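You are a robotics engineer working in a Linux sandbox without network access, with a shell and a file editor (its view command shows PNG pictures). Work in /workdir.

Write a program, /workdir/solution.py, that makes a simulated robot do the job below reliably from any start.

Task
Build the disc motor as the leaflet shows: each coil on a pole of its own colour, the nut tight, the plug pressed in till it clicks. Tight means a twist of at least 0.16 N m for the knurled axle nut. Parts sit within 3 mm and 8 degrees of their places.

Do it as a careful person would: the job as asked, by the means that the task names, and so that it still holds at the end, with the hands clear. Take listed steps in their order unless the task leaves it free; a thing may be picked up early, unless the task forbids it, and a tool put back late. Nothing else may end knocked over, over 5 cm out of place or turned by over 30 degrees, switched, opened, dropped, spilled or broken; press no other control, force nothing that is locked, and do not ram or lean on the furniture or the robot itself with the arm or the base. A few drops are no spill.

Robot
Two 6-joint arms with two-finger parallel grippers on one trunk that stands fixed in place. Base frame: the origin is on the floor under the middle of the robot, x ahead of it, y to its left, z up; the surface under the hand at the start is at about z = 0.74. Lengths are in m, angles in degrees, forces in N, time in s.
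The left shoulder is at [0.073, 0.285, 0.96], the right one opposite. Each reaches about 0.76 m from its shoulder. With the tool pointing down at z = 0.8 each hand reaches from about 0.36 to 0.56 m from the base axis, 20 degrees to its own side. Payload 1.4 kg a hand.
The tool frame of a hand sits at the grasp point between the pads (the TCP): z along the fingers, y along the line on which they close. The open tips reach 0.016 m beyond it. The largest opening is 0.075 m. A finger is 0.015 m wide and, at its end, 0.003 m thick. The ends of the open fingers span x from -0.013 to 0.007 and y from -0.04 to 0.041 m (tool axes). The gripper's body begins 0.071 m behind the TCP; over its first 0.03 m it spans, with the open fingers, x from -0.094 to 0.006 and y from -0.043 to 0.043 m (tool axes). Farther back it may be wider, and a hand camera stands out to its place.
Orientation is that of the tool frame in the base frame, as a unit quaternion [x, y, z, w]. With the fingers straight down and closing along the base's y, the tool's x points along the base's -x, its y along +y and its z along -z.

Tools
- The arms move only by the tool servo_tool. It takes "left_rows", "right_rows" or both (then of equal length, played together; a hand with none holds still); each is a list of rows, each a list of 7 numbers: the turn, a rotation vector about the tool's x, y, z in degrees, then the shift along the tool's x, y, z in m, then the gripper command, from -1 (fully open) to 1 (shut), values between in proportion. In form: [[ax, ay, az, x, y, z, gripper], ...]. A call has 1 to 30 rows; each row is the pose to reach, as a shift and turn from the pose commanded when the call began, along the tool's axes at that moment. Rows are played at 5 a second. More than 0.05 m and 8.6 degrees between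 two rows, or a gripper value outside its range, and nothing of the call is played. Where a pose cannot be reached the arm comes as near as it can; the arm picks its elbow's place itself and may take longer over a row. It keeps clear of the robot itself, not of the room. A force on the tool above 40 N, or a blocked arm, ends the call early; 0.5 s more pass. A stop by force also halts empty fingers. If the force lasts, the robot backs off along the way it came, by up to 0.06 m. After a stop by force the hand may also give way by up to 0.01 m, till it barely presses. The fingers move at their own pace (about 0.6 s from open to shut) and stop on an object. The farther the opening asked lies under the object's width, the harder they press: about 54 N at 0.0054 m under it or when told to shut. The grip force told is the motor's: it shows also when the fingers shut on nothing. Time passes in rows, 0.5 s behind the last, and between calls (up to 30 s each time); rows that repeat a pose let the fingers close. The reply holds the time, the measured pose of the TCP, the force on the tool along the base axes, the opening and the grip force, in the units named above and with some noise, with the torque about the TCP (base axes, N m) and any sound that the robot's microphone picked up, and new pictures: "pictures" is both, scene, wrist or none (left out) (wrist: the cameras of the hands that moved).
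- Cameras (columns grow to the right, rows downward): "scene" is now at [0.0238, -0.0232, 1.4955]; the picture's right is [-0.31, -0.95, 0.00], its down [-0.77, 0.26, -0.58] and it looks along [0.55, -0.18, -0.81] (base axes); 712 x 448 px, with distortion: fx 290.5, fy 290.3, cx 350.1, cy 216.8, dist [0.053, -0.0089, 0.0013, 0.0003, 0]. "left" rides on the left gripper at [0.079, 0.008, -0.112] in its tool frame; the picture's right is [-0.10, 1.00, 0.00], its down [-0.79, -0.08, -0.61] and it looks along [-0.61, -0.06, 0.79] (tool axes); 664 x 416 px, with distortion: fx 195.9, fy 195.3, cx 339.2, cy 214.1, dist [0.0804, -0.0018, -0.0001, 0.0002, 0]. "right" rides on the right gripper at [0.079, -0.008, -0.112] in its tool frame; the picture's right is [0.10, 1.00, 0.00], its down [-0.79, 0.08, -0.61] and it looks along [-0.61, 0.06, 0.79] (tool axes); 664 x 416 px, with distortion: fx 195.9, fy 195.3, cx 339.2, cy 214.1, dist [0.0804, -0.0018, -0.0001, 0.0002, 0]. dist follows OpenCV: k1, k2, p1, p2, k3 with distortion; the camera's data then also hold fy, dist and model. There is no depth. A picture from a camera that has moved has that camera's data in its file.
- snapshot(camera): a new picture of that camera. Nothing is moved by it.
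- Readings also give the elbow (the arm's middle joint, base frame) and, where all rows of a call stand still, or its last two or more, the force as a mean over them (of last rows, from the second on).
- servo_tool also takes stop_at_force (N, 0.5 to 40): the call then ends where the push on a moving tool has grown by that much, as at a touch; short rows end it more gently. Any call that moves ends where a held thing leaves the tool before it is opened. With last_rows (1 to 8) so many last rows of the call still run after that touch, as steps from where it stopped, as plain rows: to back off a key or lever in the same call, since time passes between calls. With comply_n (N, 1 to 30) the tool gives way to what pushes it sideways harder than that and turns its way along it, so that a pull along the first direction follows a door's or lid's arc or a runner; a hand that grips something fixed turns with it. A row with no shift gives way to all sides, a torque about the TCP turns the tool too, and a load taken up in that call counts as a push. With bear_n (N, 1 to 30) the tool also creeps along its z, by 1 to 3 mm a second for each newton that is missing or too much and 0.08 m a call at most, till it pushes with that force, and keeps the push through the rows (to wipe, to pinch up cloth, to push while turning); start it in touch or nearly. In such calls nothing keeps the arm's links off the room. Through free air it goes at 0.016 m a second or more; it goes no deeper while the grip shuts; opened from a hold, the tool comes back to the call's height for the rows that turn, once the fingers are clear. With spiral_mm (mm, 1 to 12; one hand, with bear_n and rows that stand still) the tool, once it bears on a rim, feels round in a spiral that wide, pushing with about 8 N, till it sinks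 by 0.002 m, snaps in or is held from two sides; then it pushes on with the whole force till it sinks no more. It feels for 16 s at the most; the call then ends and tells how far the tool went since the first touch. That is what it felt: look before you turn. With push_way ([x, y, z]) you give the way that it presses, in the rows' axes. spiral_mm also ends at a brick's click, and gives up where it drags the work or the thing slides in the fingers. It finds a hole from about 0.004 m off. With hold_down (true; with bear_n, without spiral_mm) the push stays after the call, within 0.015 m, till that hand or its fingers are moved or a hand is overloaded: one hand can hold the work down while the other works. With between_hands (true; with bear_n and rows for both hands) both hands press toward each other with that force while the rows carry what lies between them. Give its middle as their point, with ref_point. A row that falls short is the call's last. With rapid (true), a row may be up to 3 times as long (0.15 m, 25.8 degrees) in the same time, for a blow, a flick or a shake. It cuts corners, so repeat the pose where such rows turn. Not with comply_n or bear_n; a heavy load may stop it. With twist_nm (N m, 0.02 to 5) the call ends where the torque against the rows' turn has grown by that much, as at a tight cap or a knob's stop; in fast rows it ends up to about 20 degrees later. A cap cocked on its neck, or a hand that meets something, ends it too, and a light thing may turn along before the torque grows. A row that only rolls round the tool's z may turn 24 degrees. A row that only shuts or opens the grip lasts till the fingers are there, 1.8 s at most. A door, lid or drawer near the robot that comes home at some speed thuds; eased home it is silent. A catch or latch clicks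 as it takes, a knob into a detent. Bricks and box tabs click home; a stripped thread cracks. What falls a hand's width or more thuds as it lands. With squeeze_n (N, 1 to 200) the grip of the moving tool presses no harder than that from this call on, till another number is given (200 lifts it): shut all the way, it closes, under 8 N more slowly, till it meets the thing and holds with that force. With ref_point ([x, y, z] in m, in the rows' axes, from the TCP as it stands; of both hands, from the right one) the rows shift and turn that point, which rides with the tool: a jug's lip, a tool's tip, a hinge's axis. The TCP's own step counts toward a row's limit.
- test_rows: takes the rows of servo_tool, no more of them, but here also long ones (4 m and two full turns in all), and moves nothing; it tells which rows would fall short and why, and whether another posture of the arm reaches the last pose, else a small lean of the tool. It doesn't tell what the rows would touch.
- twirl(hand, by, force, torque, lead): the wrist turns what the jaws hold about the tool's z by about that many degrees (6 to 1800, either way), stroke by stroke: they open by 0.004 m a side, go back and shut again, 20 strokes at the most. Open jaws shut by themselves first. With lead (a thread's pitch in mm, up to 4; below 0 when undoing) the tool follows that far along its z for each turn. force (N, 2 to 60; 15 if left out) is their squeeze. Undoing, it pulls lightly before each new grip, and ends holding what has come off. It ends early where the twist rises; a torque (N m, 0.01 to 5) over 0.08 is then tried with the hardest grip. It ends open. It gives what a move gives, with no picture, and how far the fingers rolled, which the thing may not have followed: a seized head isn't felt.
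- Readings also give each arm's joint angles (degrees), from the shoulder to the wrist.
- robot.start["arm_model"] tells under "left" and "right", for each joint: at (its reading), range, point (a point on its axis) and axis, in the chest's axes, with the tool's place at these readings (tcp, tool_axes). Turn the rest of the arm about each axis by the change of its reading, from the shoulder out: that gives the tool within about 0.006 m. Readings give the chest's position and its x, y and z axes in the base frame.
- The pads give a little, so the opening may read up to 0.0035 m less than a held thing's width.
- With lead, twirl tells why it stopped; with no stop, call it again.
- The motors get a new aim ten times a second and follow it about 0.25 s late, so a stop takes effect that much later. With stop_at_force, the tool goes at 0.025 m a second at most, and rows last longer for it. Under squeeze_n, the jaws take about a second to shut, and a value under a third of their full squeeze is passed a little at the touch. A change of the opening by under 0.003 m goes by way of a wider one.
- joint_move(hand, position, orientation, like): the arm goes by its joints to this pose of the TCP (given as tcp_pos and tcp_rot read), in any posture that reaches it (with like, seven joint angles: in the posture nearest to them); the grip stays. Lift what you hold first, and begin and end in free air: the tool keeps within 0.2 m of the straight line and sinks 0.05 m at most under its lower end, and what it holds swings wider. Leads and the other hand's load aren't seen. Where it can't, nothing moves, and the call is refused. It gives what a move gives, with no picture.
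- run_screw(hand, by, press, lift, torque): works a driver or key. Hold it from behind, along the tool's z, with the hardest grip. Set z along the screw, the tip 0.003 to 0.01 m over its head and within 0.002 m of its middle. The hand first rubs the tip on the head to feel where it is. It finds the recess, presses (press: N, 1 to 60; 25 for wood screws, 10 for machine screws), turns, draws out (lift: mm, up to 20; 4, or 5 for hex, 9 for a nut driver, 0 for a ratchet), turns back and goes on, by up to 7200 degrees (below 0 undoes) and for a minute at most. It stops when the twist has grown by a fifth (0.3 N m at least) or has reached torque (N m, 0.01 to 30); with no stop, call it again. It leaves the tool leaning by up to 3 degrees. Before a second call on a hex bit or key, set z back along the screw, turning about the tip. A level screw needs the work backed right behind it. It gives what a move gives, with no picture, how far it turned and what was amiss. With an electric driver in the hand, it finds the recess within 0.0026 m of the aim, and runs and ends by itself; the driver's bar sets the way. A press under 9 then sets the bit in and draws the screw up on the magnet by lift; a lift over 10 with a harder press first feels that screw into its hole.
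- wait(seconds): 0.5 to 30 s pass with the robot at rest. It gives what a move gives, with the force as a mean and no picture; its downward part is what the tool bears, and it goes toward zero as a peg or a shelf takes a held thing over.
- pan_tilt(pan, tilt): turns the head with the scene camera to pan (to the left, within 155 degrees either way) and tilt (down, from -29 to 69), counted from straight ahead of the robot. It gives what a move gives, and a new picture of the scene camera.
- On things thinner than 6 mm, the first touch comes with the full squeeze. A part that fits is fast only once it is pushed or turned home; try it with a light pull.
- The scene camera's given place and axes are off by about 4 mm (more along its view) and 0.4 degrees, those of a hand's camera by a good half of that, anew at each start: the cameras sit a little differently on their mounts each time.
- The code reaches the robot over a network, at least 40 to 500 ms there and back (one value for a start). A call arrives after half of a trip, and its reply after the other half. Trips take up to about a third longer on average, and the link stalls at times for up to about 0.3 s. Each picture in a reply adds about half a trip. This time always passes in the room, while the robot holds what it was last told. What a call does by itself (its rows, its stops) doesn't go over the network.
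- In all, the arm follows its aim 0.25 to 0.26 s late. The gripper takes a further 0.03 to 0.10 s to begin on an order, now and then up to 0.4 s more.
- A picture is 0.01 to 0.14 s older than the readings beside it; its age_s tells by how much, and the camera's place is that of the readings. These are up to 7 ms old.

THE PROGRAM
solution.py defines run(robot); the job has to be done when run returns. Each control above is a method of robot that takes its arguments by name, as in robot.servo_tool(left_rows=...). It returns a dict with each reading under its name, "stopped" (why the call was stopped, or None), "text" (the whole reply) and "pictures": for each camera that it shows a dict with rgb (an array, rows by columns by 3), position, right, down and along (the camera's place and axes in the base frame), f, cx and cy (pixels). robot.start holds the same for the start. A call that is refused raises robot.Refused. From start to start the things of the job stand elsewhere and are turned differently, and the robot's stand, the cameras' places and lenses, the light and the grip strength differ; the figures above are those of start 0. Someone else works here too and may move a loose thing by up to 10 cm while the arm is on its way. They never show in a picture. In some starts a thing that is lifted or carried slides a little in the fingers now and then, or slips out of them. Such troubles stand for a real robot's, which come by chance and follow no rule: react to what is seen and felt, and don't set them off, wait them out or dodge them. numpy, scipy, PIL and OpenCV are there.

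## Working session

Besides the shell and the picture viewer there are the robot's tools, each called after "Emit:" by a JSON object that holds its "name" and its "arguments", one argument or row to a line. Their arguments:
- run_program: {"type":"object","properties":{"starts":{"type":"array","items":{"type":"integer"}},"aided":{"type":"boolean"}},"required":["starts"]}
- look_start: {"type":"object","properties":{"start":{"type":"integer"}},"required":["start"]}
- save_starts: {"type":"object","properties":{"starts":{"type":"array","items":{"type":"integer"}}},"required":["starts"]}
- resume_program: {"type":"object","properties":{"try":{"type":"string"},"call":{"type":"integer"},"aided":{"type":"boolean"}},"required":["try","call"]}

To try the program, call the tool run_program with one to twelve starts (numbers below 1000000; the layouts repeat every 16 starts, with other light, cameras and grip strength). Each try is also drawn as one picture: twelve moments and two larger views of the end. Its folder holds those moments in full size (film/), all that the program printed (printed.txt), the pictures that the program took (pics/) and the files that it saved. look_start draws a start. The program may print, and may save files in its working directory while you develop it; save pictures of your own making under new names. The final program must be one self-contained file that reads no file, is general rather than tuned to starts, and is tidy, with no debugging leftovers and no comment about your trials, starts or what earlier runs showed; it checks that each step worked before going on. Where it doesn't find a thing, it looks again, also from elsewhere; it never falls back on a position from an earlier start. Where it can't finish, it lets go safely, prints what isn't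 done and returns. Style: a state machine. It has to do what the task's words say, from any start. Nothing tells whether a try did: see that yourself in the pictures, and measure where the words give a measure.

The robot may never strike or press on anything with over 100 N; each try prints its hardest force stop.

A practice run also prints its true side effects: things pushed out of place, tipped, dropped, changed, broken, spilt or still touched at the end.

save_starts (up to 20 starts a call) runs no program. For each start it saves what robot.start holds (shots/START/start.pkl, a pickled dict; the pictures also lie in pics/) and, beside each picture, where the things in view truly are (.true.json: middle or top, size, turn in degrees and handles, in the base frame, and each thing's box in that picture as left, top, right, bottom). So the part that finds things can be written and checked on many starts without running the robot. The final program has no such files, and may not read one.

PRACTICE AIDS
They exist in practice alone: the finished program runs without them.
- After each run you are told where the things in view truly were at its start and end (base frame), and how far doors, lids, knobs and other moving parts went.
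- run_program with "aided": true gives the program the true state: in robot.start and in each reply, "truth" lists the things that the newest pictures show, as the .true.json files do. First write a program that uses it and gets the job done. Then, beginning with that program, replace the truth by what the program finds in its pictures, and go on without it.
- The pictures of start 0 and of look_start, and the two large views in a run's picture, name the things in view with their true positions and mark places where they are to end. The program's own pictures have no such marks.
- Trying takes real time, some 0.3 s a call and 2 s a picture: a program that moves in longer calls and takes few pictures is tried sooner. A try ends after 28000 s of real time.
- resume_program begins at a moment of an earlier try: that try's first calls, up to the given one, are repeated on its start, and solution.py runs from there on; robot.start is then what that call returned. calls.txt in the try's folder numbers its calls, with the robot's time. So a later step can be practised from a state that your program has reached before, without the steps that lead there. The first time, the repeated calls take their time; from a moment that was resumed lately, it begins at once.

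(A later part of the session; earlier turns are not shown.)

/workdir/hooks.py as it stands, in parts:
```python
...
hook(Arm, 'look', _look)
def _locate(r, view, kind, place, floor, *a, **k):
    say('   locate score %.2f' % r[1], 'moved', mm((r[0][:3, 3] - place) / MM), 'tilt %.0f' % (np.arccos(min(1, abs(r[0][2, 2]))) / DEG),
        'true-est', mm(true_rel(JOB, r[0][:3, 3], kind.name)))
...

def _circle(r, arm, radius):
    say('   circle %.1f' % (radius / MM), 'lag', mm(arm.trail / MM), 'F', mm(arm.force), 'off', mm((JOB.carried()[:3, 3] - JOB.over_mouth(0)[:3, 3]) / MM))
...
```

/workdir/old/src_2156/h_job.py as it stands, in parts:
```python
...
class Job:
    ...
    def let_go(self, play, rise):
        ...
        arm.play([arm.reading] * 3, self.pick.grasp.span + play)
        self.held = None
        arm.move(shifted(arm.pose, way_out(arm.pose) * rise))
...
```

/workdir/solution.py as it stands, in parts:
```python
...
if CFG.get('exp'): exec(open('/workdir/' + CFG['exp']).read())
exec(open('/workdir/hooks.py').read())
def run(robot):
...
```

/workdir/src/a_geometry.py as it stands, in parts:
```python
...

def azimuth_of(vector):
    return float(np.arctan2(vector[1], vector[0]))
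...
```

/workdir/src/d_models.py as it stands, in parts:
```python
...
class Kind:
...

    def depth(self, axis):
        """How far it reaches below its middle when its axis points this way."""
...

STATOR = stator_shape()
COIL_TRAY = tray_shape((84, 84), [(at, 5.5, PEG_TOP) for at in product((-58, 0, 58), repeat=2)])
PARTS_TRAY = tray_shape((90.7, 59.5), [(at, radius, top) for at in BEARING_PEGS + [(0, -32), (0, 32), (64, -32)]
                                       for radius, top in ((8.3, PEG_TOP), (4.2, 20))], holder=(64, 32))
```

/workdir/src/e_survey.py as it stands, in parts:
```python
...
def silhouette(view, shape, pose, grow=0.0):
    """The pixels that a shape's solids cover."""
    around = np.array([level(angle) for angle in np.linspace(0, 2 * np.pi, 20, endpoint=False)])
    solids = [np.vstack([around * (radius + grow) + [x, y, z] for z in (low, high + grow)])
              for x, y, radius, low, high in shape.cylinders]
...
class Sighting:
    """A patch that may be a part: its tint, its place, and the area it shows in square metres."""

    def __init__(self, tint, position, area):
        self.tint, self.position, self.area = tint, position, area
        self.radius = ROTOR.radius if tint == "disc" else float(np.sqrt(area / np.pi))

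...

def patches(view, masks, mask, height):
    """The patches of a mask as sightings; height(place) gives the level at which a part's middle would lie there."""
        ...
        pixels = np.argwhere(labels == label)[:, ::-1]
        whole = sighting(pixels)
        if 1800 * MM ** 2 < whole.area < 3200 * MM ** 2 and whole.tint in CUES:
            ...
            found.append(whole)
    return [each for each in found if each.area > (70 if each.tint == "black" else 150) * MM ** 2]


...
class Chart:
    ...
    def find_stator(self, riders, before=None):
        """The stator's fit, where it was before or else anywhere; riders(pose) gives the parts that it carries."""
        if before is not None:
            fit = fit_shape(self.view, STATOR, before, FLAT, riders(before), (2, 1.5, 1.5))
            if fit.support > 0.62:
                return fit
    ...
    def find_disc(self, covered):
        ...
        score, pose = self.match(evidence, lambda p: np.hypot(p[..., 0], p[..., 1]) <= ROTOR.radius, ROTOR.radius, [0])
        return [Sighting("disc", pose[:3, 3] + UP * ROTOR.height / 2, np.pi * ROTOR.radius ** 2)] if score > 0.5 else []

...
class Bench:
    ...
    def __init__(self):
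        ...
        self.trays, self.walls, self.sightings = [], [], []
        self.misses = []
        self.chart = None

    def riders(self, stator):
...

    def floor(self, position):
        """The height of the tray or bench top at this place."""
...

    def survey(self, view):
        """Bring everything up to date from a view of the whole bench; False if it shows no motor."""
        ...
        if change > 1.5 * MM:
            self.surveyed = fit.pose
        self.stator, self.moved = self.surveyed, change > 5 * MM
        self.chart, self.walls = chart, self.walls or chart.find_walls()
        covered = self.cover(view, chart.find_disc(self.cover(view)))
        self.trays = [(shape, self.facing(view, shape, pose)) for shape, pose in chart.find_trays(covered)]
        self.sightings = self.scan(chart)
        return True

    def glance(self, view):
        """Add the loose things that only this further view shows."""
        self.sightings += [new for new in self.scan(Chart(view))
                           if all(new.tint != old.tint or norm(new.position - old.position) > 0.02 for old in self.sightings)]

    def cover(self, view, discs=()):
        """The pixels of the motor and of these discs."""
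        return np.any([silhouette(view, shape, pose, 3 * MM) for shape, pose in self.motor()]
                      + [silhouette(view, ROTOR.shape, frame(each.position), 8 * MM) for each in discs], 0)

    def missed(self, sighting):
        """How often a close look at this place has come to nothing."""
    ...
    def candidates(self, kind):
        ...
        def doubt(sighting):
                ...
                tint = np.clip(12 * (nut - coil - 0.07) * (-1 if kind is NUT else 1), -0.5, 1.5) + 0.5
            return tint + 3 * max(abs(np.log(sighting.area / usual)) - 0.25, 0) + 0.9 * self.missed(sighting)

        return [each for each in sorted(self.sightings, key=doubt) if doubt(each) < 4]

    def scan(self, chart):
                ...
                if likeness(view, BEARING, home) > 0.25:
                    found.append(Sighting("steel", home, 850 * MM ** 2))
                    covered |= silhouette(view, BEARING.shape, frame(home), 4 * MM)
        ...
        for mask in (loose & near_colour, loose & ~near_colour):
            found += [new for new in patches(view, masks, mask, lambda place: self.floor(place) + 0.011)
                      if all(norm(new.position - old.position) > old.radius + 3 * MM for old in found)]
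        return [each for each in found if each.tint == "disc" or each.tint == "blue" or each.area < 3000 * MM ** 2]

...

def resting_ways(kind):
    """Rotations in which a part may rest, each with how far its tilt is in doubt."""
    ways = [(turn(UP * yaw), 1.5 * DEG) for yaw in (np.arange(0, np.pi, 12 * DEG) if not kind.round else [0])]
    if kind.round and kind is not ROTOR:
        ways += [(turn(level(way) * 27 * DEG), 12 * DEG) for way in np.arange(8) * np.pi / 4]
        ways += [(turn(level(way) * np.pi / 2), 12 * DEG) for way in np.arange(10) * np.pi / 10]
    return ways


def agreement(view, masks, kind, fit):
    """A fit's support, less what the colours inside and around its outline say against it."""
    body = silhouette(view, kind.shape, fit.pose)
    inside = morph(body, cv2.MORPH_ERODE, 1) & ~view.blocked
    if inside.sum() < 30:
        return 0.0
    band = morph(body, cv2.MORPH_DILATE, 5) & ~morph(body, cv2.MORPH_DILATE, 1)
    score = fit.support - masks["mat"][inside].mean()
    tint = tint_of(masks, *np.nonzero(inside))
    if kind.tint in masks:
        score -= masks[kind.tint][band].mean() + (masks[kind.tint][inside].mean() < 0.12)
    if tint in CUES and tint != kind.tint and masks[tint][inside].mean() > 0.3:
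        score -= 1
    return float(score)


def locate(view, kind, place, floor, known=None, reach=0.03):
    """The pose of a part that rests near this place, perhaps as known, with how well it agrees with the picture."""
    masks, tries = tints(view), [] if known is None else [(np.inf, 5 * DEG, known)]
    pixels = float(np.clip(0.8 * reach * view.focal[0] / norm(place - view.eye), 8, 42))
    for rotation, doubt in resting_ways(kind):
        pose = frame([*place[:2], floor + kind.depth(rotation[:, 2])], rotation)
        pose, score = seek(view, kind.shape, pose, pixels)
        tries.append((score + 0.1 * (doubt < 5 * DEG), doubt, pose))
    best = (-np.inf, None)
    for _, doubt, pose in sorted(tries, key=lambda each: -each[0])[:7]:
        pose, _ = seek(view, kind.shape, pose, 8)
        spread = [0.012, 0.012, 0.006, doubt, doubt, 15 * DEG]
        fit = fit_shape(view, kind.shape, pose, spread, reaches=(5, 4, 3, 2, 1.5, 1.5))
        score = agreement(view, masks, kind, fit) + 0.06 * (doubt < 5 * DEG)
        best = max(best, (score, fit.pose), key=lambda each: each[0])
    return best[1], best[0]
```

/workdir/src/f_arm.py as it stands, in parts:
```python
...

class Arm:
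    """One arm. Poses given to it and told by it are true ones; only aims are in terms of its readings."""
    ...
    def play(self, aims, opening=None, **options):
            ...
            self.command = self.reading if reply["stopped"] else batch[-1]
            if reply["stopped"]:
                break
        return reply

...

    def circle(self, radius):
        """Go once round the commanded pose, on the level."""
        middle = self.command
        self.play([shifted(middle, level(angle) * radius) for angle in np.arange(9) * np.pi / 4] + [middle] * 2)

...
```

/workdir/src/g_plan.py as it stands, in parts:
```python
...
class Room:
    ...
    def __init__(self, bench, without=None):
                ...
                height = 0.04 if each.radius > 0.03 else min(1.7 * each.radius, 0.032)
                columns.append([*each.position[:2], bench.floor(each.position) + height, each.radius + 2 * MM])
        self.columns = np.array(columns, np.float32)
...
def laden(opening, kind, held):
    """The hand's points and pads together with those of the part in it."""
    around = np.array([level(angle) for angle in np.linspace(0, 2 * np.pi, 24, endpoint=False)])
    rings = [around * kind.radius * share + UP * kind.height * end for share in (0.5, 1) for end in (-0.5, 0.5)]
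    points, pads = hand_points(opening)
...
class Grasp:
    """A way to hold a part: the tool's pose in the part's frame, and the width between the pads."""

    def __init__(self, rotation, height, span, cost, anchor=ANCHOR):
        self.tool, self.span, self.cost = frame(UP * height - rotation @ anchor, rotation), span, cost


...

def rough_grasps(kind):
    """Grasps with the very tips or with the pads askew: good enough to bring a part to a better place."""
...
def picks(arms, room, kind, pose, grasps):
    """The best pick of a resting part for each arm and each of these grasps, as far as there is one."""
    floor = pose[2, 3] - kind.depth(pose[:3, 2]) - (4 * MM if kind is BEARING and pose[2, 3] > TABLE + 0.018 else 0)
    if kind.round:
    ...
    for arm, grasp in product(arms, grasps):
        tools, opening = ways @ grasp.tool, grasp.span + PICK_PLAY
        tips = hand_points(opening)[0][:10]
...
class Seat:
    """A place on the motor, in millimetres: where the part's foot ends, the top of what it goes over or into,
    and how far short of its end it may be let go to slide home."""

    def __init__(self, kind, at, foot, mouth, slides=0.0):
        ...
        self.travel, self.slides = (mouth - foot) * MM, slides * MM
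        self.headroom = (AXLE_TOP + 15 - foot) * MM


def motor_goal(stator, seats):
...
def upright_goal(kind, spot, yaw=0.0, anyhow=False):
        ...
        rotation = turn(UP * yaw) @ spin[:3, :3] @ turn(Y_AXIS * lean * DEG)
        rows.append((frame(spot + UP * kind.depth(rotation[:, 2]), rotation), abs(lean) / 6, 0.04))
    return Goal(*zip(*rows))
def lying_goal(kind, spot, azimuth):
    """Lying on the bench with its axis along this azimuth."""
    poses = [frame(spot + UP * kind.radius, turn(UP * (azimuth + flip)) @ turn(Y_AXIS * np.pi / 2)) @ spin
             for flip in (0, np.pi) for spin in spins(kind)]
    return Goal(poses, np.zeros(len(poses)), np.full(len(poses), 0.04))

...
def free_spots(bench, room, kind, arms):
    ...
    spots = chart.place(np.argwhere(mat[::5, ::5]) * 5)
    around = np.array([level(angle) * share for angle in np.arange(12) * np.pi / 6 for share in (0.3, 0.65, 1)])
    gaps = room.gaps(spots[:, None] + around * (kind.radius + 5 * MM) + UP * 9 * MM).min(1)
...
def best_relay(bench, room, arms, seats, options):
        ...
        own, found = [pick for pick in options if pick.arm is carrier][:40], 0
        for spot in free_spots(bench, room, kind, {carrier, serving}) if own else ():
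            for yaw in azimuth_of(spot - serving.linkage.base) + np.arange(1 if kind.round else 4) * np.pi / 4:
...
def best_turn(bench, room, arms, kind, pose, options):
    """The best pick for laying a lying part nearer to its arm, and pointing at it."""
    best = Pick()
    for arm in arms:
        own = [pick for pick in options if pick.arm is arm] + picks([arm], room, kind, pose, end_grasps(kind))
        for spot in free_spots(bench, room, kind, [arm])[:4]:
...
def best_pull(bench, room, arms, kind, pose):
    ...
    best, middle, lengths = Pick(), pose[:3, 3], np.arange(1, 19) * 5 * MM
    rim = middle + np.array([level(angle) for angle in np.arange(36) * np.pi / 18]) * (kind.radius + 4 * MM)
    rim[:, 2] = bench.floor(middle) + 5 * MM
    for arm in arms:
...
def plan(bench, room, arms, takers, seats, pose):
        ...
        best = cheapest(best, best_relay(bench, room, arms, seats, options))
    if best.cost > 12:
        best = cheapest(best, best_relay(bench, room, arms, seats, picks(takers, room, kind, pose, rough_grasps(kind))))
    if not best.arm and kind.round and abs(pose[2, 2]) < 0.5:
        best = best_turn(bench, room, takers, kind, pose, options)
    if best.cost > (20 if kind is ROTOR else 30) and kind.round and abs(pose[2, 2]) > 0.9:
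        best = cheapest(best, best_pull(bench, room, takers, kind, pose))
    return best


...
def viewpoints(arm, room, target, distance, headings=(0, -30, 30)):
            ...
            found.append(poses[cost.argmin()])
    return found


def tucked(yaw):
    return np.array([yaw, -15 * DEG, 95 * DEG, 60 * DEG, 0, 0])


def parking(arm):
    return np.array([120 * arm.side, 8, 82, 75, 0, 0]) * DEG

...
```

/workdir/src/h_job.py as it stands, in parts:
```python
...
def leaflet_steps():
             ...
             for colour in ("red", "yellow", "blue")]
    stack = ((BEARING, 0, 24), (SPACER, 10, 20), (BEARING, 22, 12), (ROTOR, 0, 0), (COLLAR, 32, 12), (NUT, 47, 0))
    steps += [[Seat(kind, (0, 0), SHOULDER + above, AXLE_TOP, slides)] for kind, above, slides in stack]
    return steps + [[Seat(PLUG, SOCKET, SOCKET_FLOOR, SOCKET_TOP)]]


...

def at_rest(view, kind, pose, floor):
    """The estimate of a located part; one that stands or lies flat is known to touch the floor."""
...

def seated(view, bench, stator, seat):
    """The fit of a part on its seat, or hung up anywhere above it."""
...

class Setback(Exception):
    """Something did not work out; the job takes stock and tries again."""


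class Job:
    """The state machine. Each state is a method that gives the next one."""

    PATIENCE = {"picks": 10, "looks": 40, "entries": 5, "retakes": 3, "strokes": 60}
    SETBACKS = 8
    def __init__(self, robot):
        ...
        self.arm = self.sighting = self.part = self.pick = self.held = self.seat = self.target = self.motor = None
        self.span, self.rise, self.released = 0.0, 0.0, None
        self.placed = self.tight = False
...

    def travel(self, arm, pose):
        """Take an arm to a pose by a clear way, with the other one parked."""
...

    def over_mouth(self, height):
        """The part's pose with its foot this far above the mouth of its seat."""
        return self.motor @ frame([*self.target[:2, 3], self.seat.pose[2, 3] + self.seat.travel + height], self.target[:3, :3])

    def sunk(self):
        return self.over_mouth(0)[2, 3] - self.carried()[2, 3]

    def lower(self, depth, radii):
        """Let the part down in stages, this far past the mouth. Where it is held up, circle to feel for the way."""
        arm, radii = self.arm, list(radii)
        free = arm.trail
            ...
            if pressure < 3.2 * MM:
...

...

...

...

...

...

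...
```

View /workdir/v/a.png

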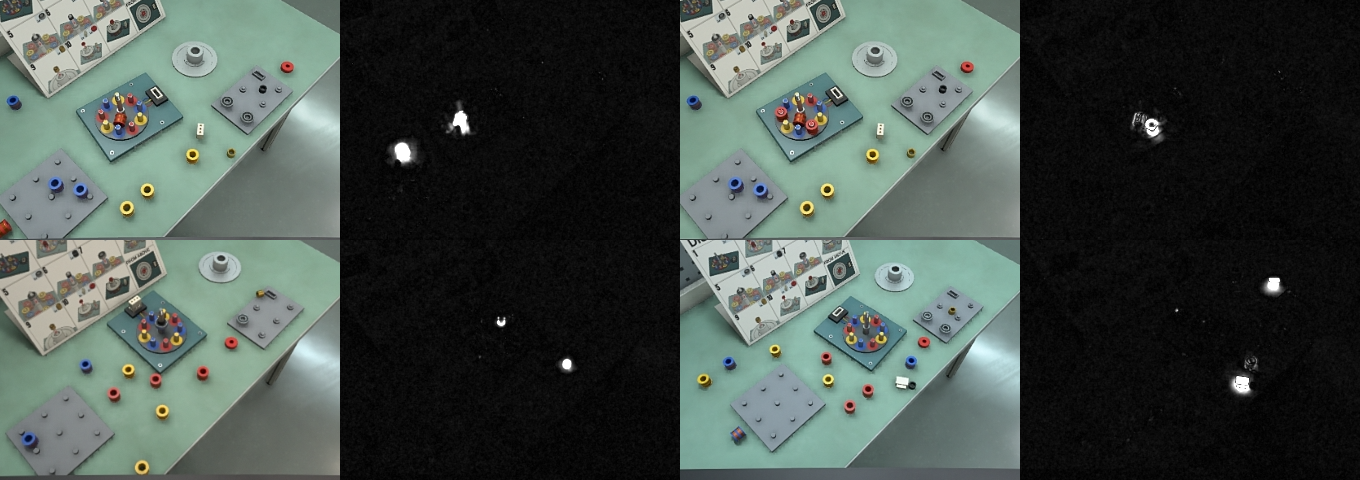

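```bash
cd /workdir && cat > /tmp/e3.py <<'EOF'
import sys; sys.path.insert(0, '/workdir')
from ed import sub, between
# ---------------- models
between('src/d_models.py', '    def depth(self, axis):', '\n\nCOILS =', '''    def depth(self, rotation):
        """How far it reaches below its middle in this attitude."""
        x, y, z = np.abs(rotation[2])
        return self.height / 2 * z + (self.radius * np.hypot(x, y) if self.round else np.dot(self.spans, (y, x)) / 2)

    def flat(self, rotation):
        """The nearest attitude in which it stands or lies flat."""
        if self.round and abs(rotation[2, 2]) < 0.5:
            normal = unit(UP - rotation[:, 2] * rotation[2, 2])
        else:
            normal = rotation[:, 2 if self.round else np.abs(rotation[2]).argmax()]
        return swing(normal * np.sign(normal[2]), UP) @ rotation
''')
sub('src/d_models.py', 'STATOR = stator_shape()\n', 'STATOR = stator_shape()\nCLUTTER = Shape()  # hides whatever may lie on the poles\nCLUTTER.cylinder(68, POLE_FOOT, SHAFT_TOP)\n')

# ---------------- survey
sub('src/e_survey.py', '''    """A patch that may be a part: its tint, its place, and the area it shows in square metres."""

    def __init__(self, tint, position, area):
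        self.tint, self.position, self.area = tint, position, area
''', '''    """A patch that may be a part: its tint, its place, the height it rests at, and the area it shows in square metres.

    It is fresh if it has turned up there since the last part was mounted.
    """

    def __init__(self, tint, position, floor, area, fresh=False):
        self.tint, self.position, self.floor, self.area, self.fresh = tint, position, floor, area, fresh
''')
between('src/e_survey.py', 'def patches(', '        whole = sighting', '''def patches(view, masks, mask, floor):
    """The patches of a mask as sightings; floor(places) gives the heights of what a part would rest on."""
    def sighting(pixels):
        outline = cv2.convexHull(pixels.astype(np.float32))[:, 0]
        rays = view.rays(pixels.mean(0) + np.array([[0, 0], [1, 0], [0, 1]]))
        heights = TABLE + np.arange(110, -1, -1) * MM
        places = view.eye + np.outer((heights + 11 * MM - view.eye[2]) / rays[0, 2], rays[0])
        position = places[np.argmax(floor(places) > heights - 0.5 * MM)]
        pixel = norm(np.cross(rays[1] - rays[0], rays[2] - rays[0])) * norm(position - view.eye) ** 2
        return Sighting(tint_of(masks, pixels[:, 1], pixels[:, 0]), position, floor(position), cv2.contourArea(outline) * pixel)

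    count, labels = cv2.connectedComponents(mask.astype(np.uint8), connectivity=4)
    found = []
    for label in range(1, count):
        pixels = np.argwhere(labels == label)[:, ::-1]
''')
sub('src/e_survey.py', '''    return [each for each in found if each.area > (70 if each.tint == "black" else 150) * MM ** 2]
''', '''    return found


def changes(view, before):
    """The pixels that differ between two pictures from the same place by more than a pixel's shift accounts for."""
    old = before.smooth * np.median(view.smooth / (before.smooth + 1), (0, 1))
    beyond = np.maximum(view.smooth - cv2.dilate(old, disc(1)), cv2.erode(old, disc(1)) - view.smooth)
    return morph(beyond.max(-1) > 14, cv2.MORPH_CLOSE, 2)
''')
sub('src/e_survey.py', '''        if before is not None:
            fit = fit_shape(self.view, STATOR, before, FLAT, riders(before), (2, 1.5, 1.5))
''', '''        for clutter in ([], [(CLUTTER, before)]) if before is not None else ():
            fit = fit_shape(self.view, STATOR, before, FLAT, riders(before) + clutter, (2, 1.5, 1.5))
''')
sub('src/e_survey.py', '''Sighting("disc", pose[:3, 3] + UP * ROTOR.height / 2, np.pi * ROTOR.radius ** 2)] if score > 0.5 else []''',
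    '''Sighting("disc", pose[:3, 3] + UP * ROTOR.height / 2, TABLE, np.pi * ROTOR.radius ** 2)] * (score > 0.5)''')
sub('src/e_survey.py', '''        self.misses = []
        self.chart = None
''', '''        self.misses, self.strays = [], []
        self.chart = self.reference = None
''')
between('src/e_survey.py', '    def floor(self, position):', '    def survey(self, view):', '''    def mount(self, seat):
        self.mounted.append((seat.kind, seat.pose))
        self.misses, self.strays, self.reference = [], [], None

    def floor(self, places):
        """The height of the broad top that lies under each place: the bench, a tray or the motor."""
        heights = np.full(np.shape(places)[:-1], TABLE)
        for shape, pose in self.trays + self.motor():
            local = apply(inverse(pose), places)[..., :2]
            tops = [((np.abs(local - (box[:2] + box[3:5]) / 2) < (box[3:5] - box[:2]) / 2 + 4 * MM).all(-1), box[5])
                    for box in shape.boxes[:None if shape is STATOR else 1]]
            tops += [(np.linalg.norm(local - (x, y), axis=-1) < radius, top) for x, y, radius, _, top in shape.cylinders if radius > 0.012]
            for inside, top in tops:
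                heights = np.maximum(heights, np.where(inside, pose[2, 3] + top, TABLE))
        return heights

    def floors(self, sighting):
        """The heights that a sighted part may rest at, the likeliest first."""
        around = self.floor(sighting.position + circle_points(8) * 0.014)
        return [sighting.floor, *(height for height in np.unique(around) if abs(height - sighting.floor) > 4 * MM)]

    def carries(self, position):
        """Whether this place lies over the motor."""
        local = apply(inverse(self.stator), position)[:2]
        return bool(np.all((STATOR.boxes[0, :2] < local) & (local < STATOR.boxes[0, 3:5])))

''')
sub('src/e_survey.py', '''            self.surveyed = fit.pose
''', '''            self.surveyed = fit.pose
        if change > 4 * MM or self.reference is None or displacement(self.reference.pose, view.pose, 1) > 2 * MM:
            self.reference, self.strays = view, [] if change > 4 * MM else self.strays
''')
sub('src/e_survey.py', '''        self.sightings = self.scan(chart)
        return True
''', '''        self.sightings = self.scan(chart)
        for new in self.strays + self.arrivals(chart):
            known = [old for old in self.sightings if norm((new.position - old.position)[:2]) < old.radius + 3 * MM]
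            self.sightings += [new] * (not known)
            for each in known or [new]:
                each.fresh = True
        return True

    def arrivals(self, chart):
        """The patches that have changed since the reference picture and are not bare mat."""
        view = chart.view
        changed = changes(view, self.reference) & ~chart.masks["mat"] & chart.within(0)
        return [each for each in patches(view, chart.masks, changed, self.floor) if each.area > 60 * MM ** 2]
''')
between('src/e_survey.py', '            return tint + 3 * max', '\n        return [each for each in sorted', '''            looks = tint + 3 * max(abs(np.log(sighting.area / usual)) - 0.25, 0)
            if sighting.fresh:
                looks = -1.5 if self.carries(sighting.position) else min(looks, 3) - 1
            return looks + 0.9 * self.missed(sighting)
''')
sub('src/e_survey.py', 'Sighting("steel", home, 850 * MM ** 2)', 'Sighting("steel", home, TABLE + PEG_TOP * MM, 850 * MM ** 2)')
between('src/e_survey.py', '''            found += [new for new in patches(view, masks, mask, lambda''', '        return [each for each in found if each.tint == "disc"',
'''            found += [new for new in patches(view, masks, morph(morph(mask, cv2.MORPH_CLOSE, 1), cv2.MORPH_OPEN, 1), self.floor)
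                      if new.area > (70 if new.tint == "black" else 150) * MM ** 2
                      and all(norm(new.position - old.position) > old.radius + 3 * MM for old in found)]
''')
between('src/e_survey.py', 'def resting_ways', '', '''def resting_ways(kind):
    """Rotations in which a part may rest, each with how far its tilt is in doubt; first those in which it stands."""
    def ways(rotation, count, doubt, period=2 * np.pi):
        return [(turn(UP * period * index / count) @ rotation, doubt * DEG) for index in range(count)]

    over, lying = turn(X_AXIS * np.pi), turn(Y_AXIS * np.pi / 2)
    if kind is ROTOR:
        return ways(np.eye(3), 1, 1.5) + ways(turn(X_AXIS * 16 * DEG), 8, 8)
    if kind is PLUG:
        return (ways(np.eye(3), 15, 1.5, np.pi) + ways(over, 12, 6, np.pi) + ways(lying, 24, 10)
                + ways(turn(X_AXIS * np.pi / 2), 24, 10))
    found = ways(np.eye(3), 1, 1.5) + ways(turn(X_AXIS * 27 * DEG), 8, 12)
    return found + (ways(lying, 10, 12, np.pi) if kind.reversible else ways(lying, 20, 12) + ways(over, 1, 10))


def agreement(view, masks, kind, fit, known):
    """A fit's support, less what the colours inside and around its outline say against it; known masks the motor."""
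    body = silhouette(view, kind.shape, fit.pose)
    inside = morph(body, cv2.MORPH_ERODE, 1) & ~view.blocked
    if inside.sum() < 30:
        return 0.0
    band = morph(body, cv2.MORPH_DILATE, 5) & ~morph(body, cv2.MORPH_DILATE, 1)
    score = fit.support * min(fit.count / 45, 1) - masks["mat"][inside].mean()
    tint = tint_of(masks, *np.nonzero(inside))
    if kind.tint in masks:
        score -= (masks[kind.tint] & ~known)[band].mean() + (masks[kind.tint][inside].mean() < 0.12)
    if tint in CUES and tint != kind.tint and masks[tint][inside].mean() > 0.3:
        score -= 1
    return float(score)


def locate(view, bench, kind, place, floors, known=None):
    """The pose of a part that rests near this place, perhaps as known, with how well it agrees with the picture."""
    masks, motor, tries = tints(view), bench.motor(), [] if known is None else [(np.inf, 5 * DEG, known)]
    pixels = float(np.clip(0.024 * view.focal[0] / norm(place - view.eye), 8, 42))
    for floor, (rotation, doubt) in product(floors, resting_ways(kind)):
        pose, score = seek(view, kind.shape, frame([*place[:2], floor + kind.depth(rotation)], rotation), pixels, motor)
        if all(shape is not kind.shape or norm((pose - own)[:3, 3]) > 8 * MM for shape, own in motor):
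            tries.append((score + 0.1 * (doubt < 5 * DEG), doubt, pose))
    best, cover = (-np.inf, None), bench.cover(view)
    for _, doubt, pose in sorted(tries, key=lambda each: -each[0])[:10]:
        pose, _ = seek(view, kind.shape, pose, 8, motor)
        fit = fit_shape(view, kind.shape, pose, [0.012, 0.012, 0.006, doubt, doubt, 15 * DEG], motor, (5, 4, 3, 2, 1.5, 1.5))
        score = agreement(view, masks, kind, fit, cover) + 0.06 * (doubt < 5 * DEG)
        best = max(best, (score, fit.pose), key=lambda each: each[0])
    return best[1], best[0]
''')
sub('src/a_geometry.py', 'def azimuth_of', '''def circle_points(count):
    return np.array([level(2 * np.pi * index / count) for index in range(count)])


def azimuth_of''')
sub('src/e_survey.py', "    around = np.array([level(angle) for angle in np.linspace(0, 2 * np.pi, 20, endpoint=False)])\n    solids = [np.vstack([around *", "    solids = [np.vstack([circle_points(20) *")
sub('src/g_plan.py', '''    around = np.array([level(angle) for angle in np.linspace(0, 2 * np.pi, 24, endpoint=False)])
''', '''    around = circle_points(24)
''')
sub('src/g_plan.py', "np.array([level(angle) for angle in np.arange(36) * np.pi / 18])", "circle_points(36)")
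sub('src/g_plan.py', "np.array([level(angle) * share for angle in np.arange(12) * np.pi / 6 for share in (0.3, 0.65, 1)])", "np.vstack([circle_points(12) * share for share in (0.3, 0.65, 1)])")

# ---------------- arm
sub('src/f_arm.py', 'class Arm:', '''class Setback(Exception):
    """Something did not work out; the job takes stock and tries again."""


class Arm:''')
between('src/h_job.py', 'class Setback', 'class Job', '')
sub('src/f_arm.py', '''            if reply["stopped"]:
                break
''', '''            if "left the tool" in str(reply["stopped"]):
                raise Setback("it has slipped out of the fingers")
            if reply["stopped"]:
                break
''')

# ---------------- planner
sub('src/g_plan.py', "bench.floor(each.position) + height", "each.floor + height")
sub('src/g_plan.py', '''    """A way to hold a part: the tool's pose in the part's frame, and the width between the pads."""

    def __init__(self, rotation, height, span, cost, anchor=ANCHOR):
        self.tool, self.span, self.cost = frame(UP * height - rotation @ anchor, rotation), span, cost
''', '''    """A way to hold a part: the tool's pose in the part's frame, the width between the pads, and their opening before."""

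    def __init__(self, rotation, height, span, cost, anchor=ANCHOR, play=PICK_PLAY):
        self.tool, self.cost = frame(UP * height - rotation @ anchor, rotation), cost
        self.span, self.opening = span, span + play
''')
sub('src/g_plan.py', '''def rough_grasps(kind):''', '''def tight_grasps(kind):
    """Shallow grasps from any side with the fingers barely open, for a part that lies hemmed in or upside down."""
    return [Grasp(attitude(quarter * np.pi / 2, pitch * DEG), kind.grip * share, span, 3 + (tip - 9) / 2, UP * tip * MM, RELEASE_PLAY)
            for (quarter, span), pitch, share, tip in product(enumerate(kind.spans), range(-180, 180, 10), (0.3, 1), (9, 13))]


def rough_grasps(kind):''')
sub('src/g_plan.py', "floor = pose[2, 3] - kind.depth(pose[:3, 2]) - (4 * MM if kind is BEARING and pose[2, 3] > TABLE + 0.018 else 0)",
    "floor = pose[2, 3] - kind.depth(pose[:3, :3])\n    floor -= 4 * MM * (kind is BEARING and abs(floor - TABLE - PEG_TOP * MM) < 3 * MM)")
sub('src/g_plan.py', "tools, opening = ways @ grasp.tool, grasp.span + PICK_PLAY", "tools, opening = ways @ grasp.tool, grasp.opening")
sub('src/g_plan.py', "kind.depth(rotation[:, 2]), rotation), abs", "kind.depth(rotation), rotation), abs")
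between('src/g_plan.py', '''    poses = [frame(spot + UP * kind.radius, turn''', '    return Goal(poses, np.zeros', '''    rotations = [turn(UP * (azimuth + flip)) @ turn(Y_AXIS * np.pi / 2) @ turn(UP * roll * DEG)
                 for flip in (0, np.pi) for roll in range(0, 360, 10 if kind.round else 90)]
    poses = [frame(spot + UP * kind.depth(rotation), rotation) for rotation in rotations]
''')
sub('src/g_plan.py', '"""The best pick for laying a lying part nearer to its arm, and pointing at it."""', '"""The best pick for laying a fallen part nearer to its arm, and pointing at it."""')
sub('src/g_plan.py', "own = [pick for pick in options if pick.arm is arm] + picks([arm], room, kind, pose, end_grasps(kind))",
    "own = [pick for pick in options if pick.arm is arm][:60] + picks([arm], room, kind, pose, end_grasps(kind))")
between('src/g_plan.py', '    if best.cost > 12:', '    if best.cost > (20', '''    if best.cost > 12:
        options = sorted(options + picks(takers, room, kind, pose, tight_grasps(kind)), key=lambda each: each.cost)
        rough = picks(takers, room, kind, pose, rough_grasps(kind))
        best = cheapest(best, *[best_relay(bench, room, arms, seats, each) for each in (options, rough)])
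    upright = abs(pose[2, 2]) if kind.reversible else pose[2, 2]
    if not best.arm and upright < 0.5:
        best = best_turn(bench, room, takers, kind, pose, options)
''')
sub('src/g_plan.py', "and kind.round and abs(pose[2, 2]) > 0.9:", "and kind.round and upright > 0.9 and not bench.carries(pose[:3, 3]):")
sub('src/g_plan.py', "rim[:, 2] = bench.floor(middle) + 5 * MM", "rim[:, 2] += 5 * MM - kind.height / 2")
sub('src/g_plan.py', '''    """A place on the motor, in millimetres: where the part's foot ends, the top of what it goes over or into,
    and how far short of its end it may be let go to slide home."""
''', '''    """A place on the motor, in millimetres: where the part's foot ends, the top of what it fits over or into,
    and how far short of its end it may be let go to slide home. It is lined up at poise above that mouth."""
''')
sub('src/g_plan.py', '''        self.headroom = (AXLE_TOP + 15 - foot) * MM
''', '''        self.headroom = (AXLE_TOP + 15 - foot) * MM
        self.poise = (9 + (0 if np.any(at) else AXLE_TOP - mouth)) * MM
''')

# ---------------- job
between('src/h_job.py', '    stack = (', '    return steps + ', '''    stack = ((BEARING, 0, 24), (SPACER, 10, 20), (BEARING, 22, 12), (ROTOR, 0, 0), (COLLAR, 32, 12), (NUT, 47, 0))
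    steps += [[Seat(kind, (0, 0), SHOULDER + above, SHOULDER + 32 if kind is ROTOR else AXLE_TOP, slides)]
              for kind, above, slides in stack]
''')
between('src/h_job.py', 'def at_rest', 'def seated', '''def at_rest(view, kind, pose, floors):
    """The estimate of a located part, which most likely touches one of these floors and may well be flat on it."""
    flat = kind.flat(pose[:3, :3])
    is_flat = norm(turn_vector(flat @ pose[:3, :3].T)) < 6 * DEG
    rotation, tilt = (flat, 0.3 * DEG) if is_flat else (pose[:3, :3], 5 * DEG)
    gaps = pose[2, 3] - kind.depth(rotation) - np.array(floors)
    gap = gaps[(np.abs(gaps) + 2 * MM * (gaps != gaps[0])).argmin()]
    touches = abs(gap) < 9 * MM if is_flat else gap < 3 * MM
    ray = pose[:3, 3] - view.eye
    part = Estimate(frame(pose[:3, 3] - ray * gap / ray[2] * touches, rotation),
                    covariance(np.eye(3), [0.01, 0.01, (1.5 if touches else 4) * MM, tilt, tilt, 5 * DEG]))
    part.take(part.measure(view, kind.shape, 5), view.eye)
    return part


''')
sub('src/h_job.py', '"entries": 5, "retakes": 3,', '"entries": 5, "searches": 3,')
sub('src/h_job.py', "self.span, self.rise, self.released = 0.0, 0.0, None", "self.span, self.rise, self.aside = 0.0, 0.0, np.zeros(3)")
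sub('src/h_job.py', "self.held, self.released = None, self.held", "self.held = None")
between('src/h_job.py', '    def over_mouth', '    def let_go', '''    def over_mouth(self, height):
        """The part's pose with its foot this far above the mouth of its seat."""
        pose = frame([*self.target[:2, 3], self.seat.pose[2, 3] + self.seat.travel + height], self.target[:3, :3])
        return shifted(self.motor @ pose, self.aside)

    def miss(self, height=0.0):
        """The way from the carried part to that pose."""
        return (self.over_mouth(height) - self.carried())[:3, 3]

    def sunk(self):
        return self.miss()[2]

    def lower(self, depth, radii):
        """Let the part down in stages, this far past the mouth. Where it is held up, circle to feel for the way."""
        arm, radii = self.arm, list(radii)
        free, leeway = arm.trail, 6 * MM
        while self.sunk() < depth - 1.5 * MM and "snap" not in arm.heard:
            pressure, drift = (arm.trail - free)[2], self.miss() * [1, 1, 0]
            steer = unit(drift) * np.clip(norm(drift) - 1.5 * MM, 0, leeway)
            leeway -= norm(steer)
            if pressure < 3.2 * MM:
                if arm.glide(shifted(arm.command, steer - UP * min(depth - self.sunk(), 6.5 * MM - pressure)), 0.004)["stopped"]:
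                    break
            elif radii:
                arm.circle(shifted(arm.command, steer), radii.pop(0) * MM)
                if (arm.trail - free)[2] < pressure - 1.5 * MM:
                    arm.glide(shifted(arm.command, 0.7 * (arm.trail - free) * [1, 1, 0] - UP * 2 * MM))
            else:
                break

''')
between('src/f_arm.py', '    def circle(self, radius):', '        self.play([shifted(middle', '''    def circle(self, middle, radius):
        """Go once round an aim, on the level."""
''')
sub('src/h_job.py', '''        if self.held and arm.width > 6 * MM:
            over_motor''', '''        if self.held:
            arm.play([arm.reading] * 2)
        if self.held and arm.width > 6 * MM:
            over_motor''')
sub('src/h_job.py', '''        rest = self.bench.floor(self.sighting.position) + self.kind.height / 2 + 6 * MM * (self.kind is BEARING)
        self.part = Estimate(frame([*self.sighting.position[:2], rest]), np.eye(6))
''', '''        self.part = Estimate(frame([*self.sighting.position[:2], self.sighting.floor + self.kind.height / 2]), np.eye(6))
''')
between('src/h_job.py', '    def search(self):', '    def inspect', '''    def search(self):
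        """The part shows nowhere: look to both sides with the head, then all over the motor with a hand."""
        bench, kind = self.bench, self.kind
        self.count("searches")
        for pan in (50, -50):
            bench.glance(View(self.robot.pan_tilt(pan=pan, tilt=55)["pictures"]["scene"]))
        if bench.candidates(kind):
            return self.choose
        arm = self.arm = self.nearest_arm(bench.stator[:3, 3])
        if not arm.calibrated:
            return self.calibrate
        arm.opening = WIDEST
        for pose in viewpoints(arm, self.room(), apply(bench.stator, UP * 0.03), 0.2, (-35, 35)):
            self.travel(arm, pose)
            view = arm.look()
            arm.sight(view, bench)
            for place in apply(bench.stator, np.array(list(product(range(-80, 121, 40), range(-80, 81, 40), [0]))) * MM):
                pose, score = locate(view, bench, kind, place, [bench.floor(place)])
                if score > 0.6:
                    bench.note_stray(kind, pose)
        bench.misses = []
        return self.survey

''')
sub('src/e_survey.py', '    def floor(self, places):', '''    def note_stray(self, kind, pose):
        """Remember a part that a hand's camera has seen where it does not belong."""
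        self.strays.append(Sighting(kind.tint, pose[:3, 3], pose[2, 3] - kind.depth(pose[:3, :3]), np.pi * kind.radius ** 2))

    def floor(self, places):''')
sub('src/e_survey.py', "self.floor, self.area, self.fresh = tint, position, floor, area, fresh", "self.floor, self.area, self.fresh = tint, position, floor, area, False")
sub('src/e_survey.py', "position, floor, area, fresh=False):", "position, floor, area):")
sub('src/h_job.py', '    def travel(self, arm, pose):', '''    def nearest_arm(self, place):
        return min(self.arms, key=lambda arm: norm(place - arm.linkage.base))

    def travel(self, arm, pose):''')
between('src/h_job.py', '    def inspect(self):', '        self.plan([arm] if settled', '''    def inspect(self):
        """Look at the part from close by; where that came to nothing before, look from another side."""
        bench, place = self.bench, self.part.pose[:3, 3]
        arm = self.arm = self.pick.arm or self.nearest_arm(place)
        if not arm.calibrated:
            return self.calibrate
        self.count("looks")
        looked, missed = self.tries["close looks"], bench.missed(self.sighting)
        if self.pick.arm and (looked or not (missed or bench.carries(place))):
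            arm.opening, poses = self.pick.grasp.opening, [self.pick.hover]
        else:
            arm.opening, poses = WIDEST, viewpoints(arm, self.room(), place, 0.14)
        if poses:
            self.travel(arm, poses[missed % len(poses)])
            view, floors = arm.look(), bench.floors(self.sighting)
            if bench.carries(place):
                arm.sight(view, bench, [(self.kind.shape, self.part.pose)])
            pose, score = locate(view, bench, self.kind, place, floors, self.part.pose if looked else None)
            if score > 0.5:
                self.sighting = min(bench.sightings, key=lambda each: norm((each.position - pose[:3, 3])[:2]) - 8 * MM * (each is self.sighting))
                self.part = at_rest(view, self.kind, pose, floors)
                self.tries["close looks"] += 1
                return self.decide
        bench.misses.append(self.sighting.position)
        return self.survey

    def decide(self):
        """Plan anew for the part as it was found. A much changed plan needs another look, but not without end."""
        arm, settled = self.arm, self.tries["close looks"] > 2
        for seat in self.steps[0]:
            offset = (self.part.pose - self.bench.stator @ seat.pose)[:3, 3]
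            if norm(offset[:2]) < 4 * MM and self.kind is not PLUG and offset[2] < (seat.travel + SEATED if self.kind is NUT else SEATED):
                self.seat, self.rise, self.placed, self.span = seat, offset[2], True, self.kind.spans[0]
                return self.verify
''')
sub('src/h_job.py', '''        arm.opening = pick.grasp.span + PICK_PLAY
        arm.move(shifted(pick.tool, way_out''', '''        arm.opening = pick.grasp.opening
        arm.move(shifted(pick.tool, way_out''')
sub('src/h_job.py', '''        arm.move(shifted(arm.pose, way_out(arm.pose) * 0.04), 0.01)
''', '''        if self.bench.carries(self.part.pose[:3, 3]):
            self.lift_off_motor()
        else:
            arm.move(shifted(arm.pose, way_out(arm.pose) * 0.04), 0.01)
''')
sub('src/h_job.py', '''    def let_go(self, play, rise):''', '''    def lift_off_motor(self):
        """Raise the held part straight up, clear of the axle."""
        clear = TABLE + (AXLE_TOP + 15) * MM + self.kind.depth(self.carried()[:3, :3])
        self.arm.move(shifted(self.arm.pose, UP * max(clear - self.carried()[2, 3], 5 * MM)), 0.008)

    def let_go(self, play, rise):''')
between('src/h_job.py', '            over_motor = ', '            for spot in free_spots', '''            if self.bench.carries(self.carried()[:3, 3]):
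                self.lift_off_motor()
''')
sub('src/h_job.py', "            arm.move(shifted(arm.pose, UP * max(TABLE + 0.15 - self.carried()[2, 3], 0)))\n", "            self.lift_off_motor()\n")
between('src/h_job.py', '        miss = twist_between(self.carried(), self.over_mouth(10', '    def press', '''        miss = twist_between(self.carried(), self.over_mouth(self.seat.poise + 1 * MM))
        if norm(miss[:2]) < 4.5 * MM and abs(miss[2]) < 6 * MM and norm(miss[3:]) < 1.5 * DEG:
            return self.enter
        arm.move(self.over_mouth(self.seat.poise) @ inverse(self.held.pose))
        return self.align

    def enter(self):
        """Steer the part into the mouth. The hand keeps sinking meanwhile, so that its friction stays the same."""
        arm, seat = self.arm, self.seat
        self.count("entries")
        for attempt in range(3):
            for height in (*np.arange(-self.sunk() - 12 * MM, 9 * MM, -12 * MM), 6 * MM, 3 * MM, 1 * MM):
                arm.glide(shifted(arm.command, self.miss(height)))
            if attempt == 2 or norm(self.miss()[:2]) < (1.2 + 0.3 * attempt) * MM:
                break
            arm.glide(shifted(arm.command, UP * 12 * MM))
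        arm.heard = ""
        self.lower(self.over_mouth(0)[2, 3] - (self.motor @ self.target)[2, 3], (2, 3.5) if self.kind in (NUT, PLUG) else (2, 3.5, 5))
        if self.kind is NUT:
            return self.start_thread if self.sunk() > 2.2 * MM else self.withdraw
        if self.kind is PLUG:
            return self.press if self.sunk() > 1.5 * MM else self.withdraw
        return self.release if self.sunk() > seat.travel - seat.slides - 3.5 * MM else self.withdraw

    def withdraw(self):
        """Lift the part out of the mouth, and aim a little to another side for the next try."""
        arm = self.arm
        arm.move(shifted(arm.pose, UP * (self.sunk() + self.seat.poise + 5 * MM)), 0.006)
        bearing = (0, 180, 90, -90, 0)[self.tries["entries"] % 5] * DEG
        self.aside = level(azimuth_of(arm.pose[:3, 2] - arm.pose[:3, 0]) + bearing) * 1.5 * MM
        return self.align

''')
sub('src/h_job.py', "        self.target, self.seat = inverse(self.bench.stator) @ pose, goal.seats[index]\n",
    "        self.target, self.seat, self.aside = inverse(self.bench.stator) @ pose, goal.seats[index], np.zeros(3)\n")
sub('src/h_job.py', "rise = self.sunk() + 12 * MM if self.held else 0.025", "rise = self.sunk() + self.seat.poise + 3 * MM if self.held else 0.025")
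between('src/h_job.py', '        if fit is None:\n            self.placed = False', '    def recover', '''        if fit and self.kind is NUT and not self.tight:
            return self.tighten
        self.placed = False
        if fit is None:
            raise Setback("it is not on its seat")
        if self.rise > SEATED and self.kind is not PLUG:
            self.bench.note_stray(self.kind, self.bench.stator @ inverse(self.motor) @ fit.pose)
            raise Setback("it is hung up above its seat")
        self.bench.mount(seat)
        self.steps[0].remove(seat)
        self.steps, self.tries = [step for step in self.steps if step], Counter()
        return self.survey if self.steps else self.finish

''')
s = open('/workdir/hooks.py').read()
s = s.replace("def _locate(r, view, kind, place, floor, *a, **k):\n", "def _locate(r, view, bench, kind, place, floor, *a, **k):\n    if r[0] is None or sys._getframe(2).f_code.co_name == 'search' and r[1] < .45: return\n")
s = s.replace("np.arccos(min(1, abs(r[0][2, 2])))", "np.arccos(np.clip(r[0][2, 2], -1, 1))")
s = s.replace("def _circle(r, arm, radius)", "def _circle(r, arm, middle, radius)")
s += '''
def _choose(r, bench, kind):
    if sys._getframe(2).f_code.co_name == 'choose': say('   cands', [(s.tint, np.round(s.position * 1000).tolist(), round(s.area * 1e6), 'F' * s.fresh) for s in r[:4]])
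hook(Bench, 'candidates', _choose)
'''
open('/workdir/hooks.py', 'w').write(s)
EOF
python /tmp/e3.py && ./mk '{}' && python -m pyflakes solution.py 2>&1 | head; cat t_survey.py
```

```text
2432 solution.py
python3.13: No module named pyflakes
from dev import *
ks=[int(a) for a in sys.argv[1:]] or range(16);ims=[]
for k in ks:
    t=time.time();v=parked(k);b=Bench();ok=b.survey(v)
    if not ok: print(k,'no stator');continue
    T=truth(k);ts=[x for x in T if x['name']=='motor stator'][0]
    print(k,'stator',((apply(b.stator,[.02,0,0])-ts['centre'])[:2]/MM).round(),round(wrap(azimuth_of(b.stator[:3,0])-ts['yaw']*DEG)/DEG,1),len(b.trays),[round(w.half_width,2) for w in b.walls],round(time.time()-t,1),end=' | ')
    used=set()
    for s in b.sightings:
        x=min(T,key=lambda x:norm(s.position-x['centre']));d=norm(s.position-x['centre'])
        n=x['name'].split()[-1] if d<.03 else '??'
        if d<.03: used.add(id(x))
        ex=''
        if s.tint=='red': ex='/%.2f'%(likeness(v,NUT,s.position-UP*.003)-likeness(v,COILS['red'],s.position))
        if s.tint=='steel': ex='/%.2f'%likeness(v,BEARING,s.position)
        print(f"{s.tint[:3]}:{n[:4]}:{s.area*1e6:.0f}{ex}"+(f'(d{d*1e3:.0f})' if .02<d<.03 else ''),end=' ')
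    print('MISSED',[x['name'] for x in T if id(x) not in used and x['name']!='motor stator'])
    im=draw(v,[Trace(v,s,p) for s,p in b.trays],(40,0,700,340),.95,1,False,str(k))
    for s in b.sightings:
        p=((v.project(s.position)-[40,0])*.95).astype(int);cv2.putText(im,s.tint[0],tuple(map(int,p+[6,-4])),0,.4,(0,0,0),1)
    ims.append(im)
sheet(ims[:12],3)
```

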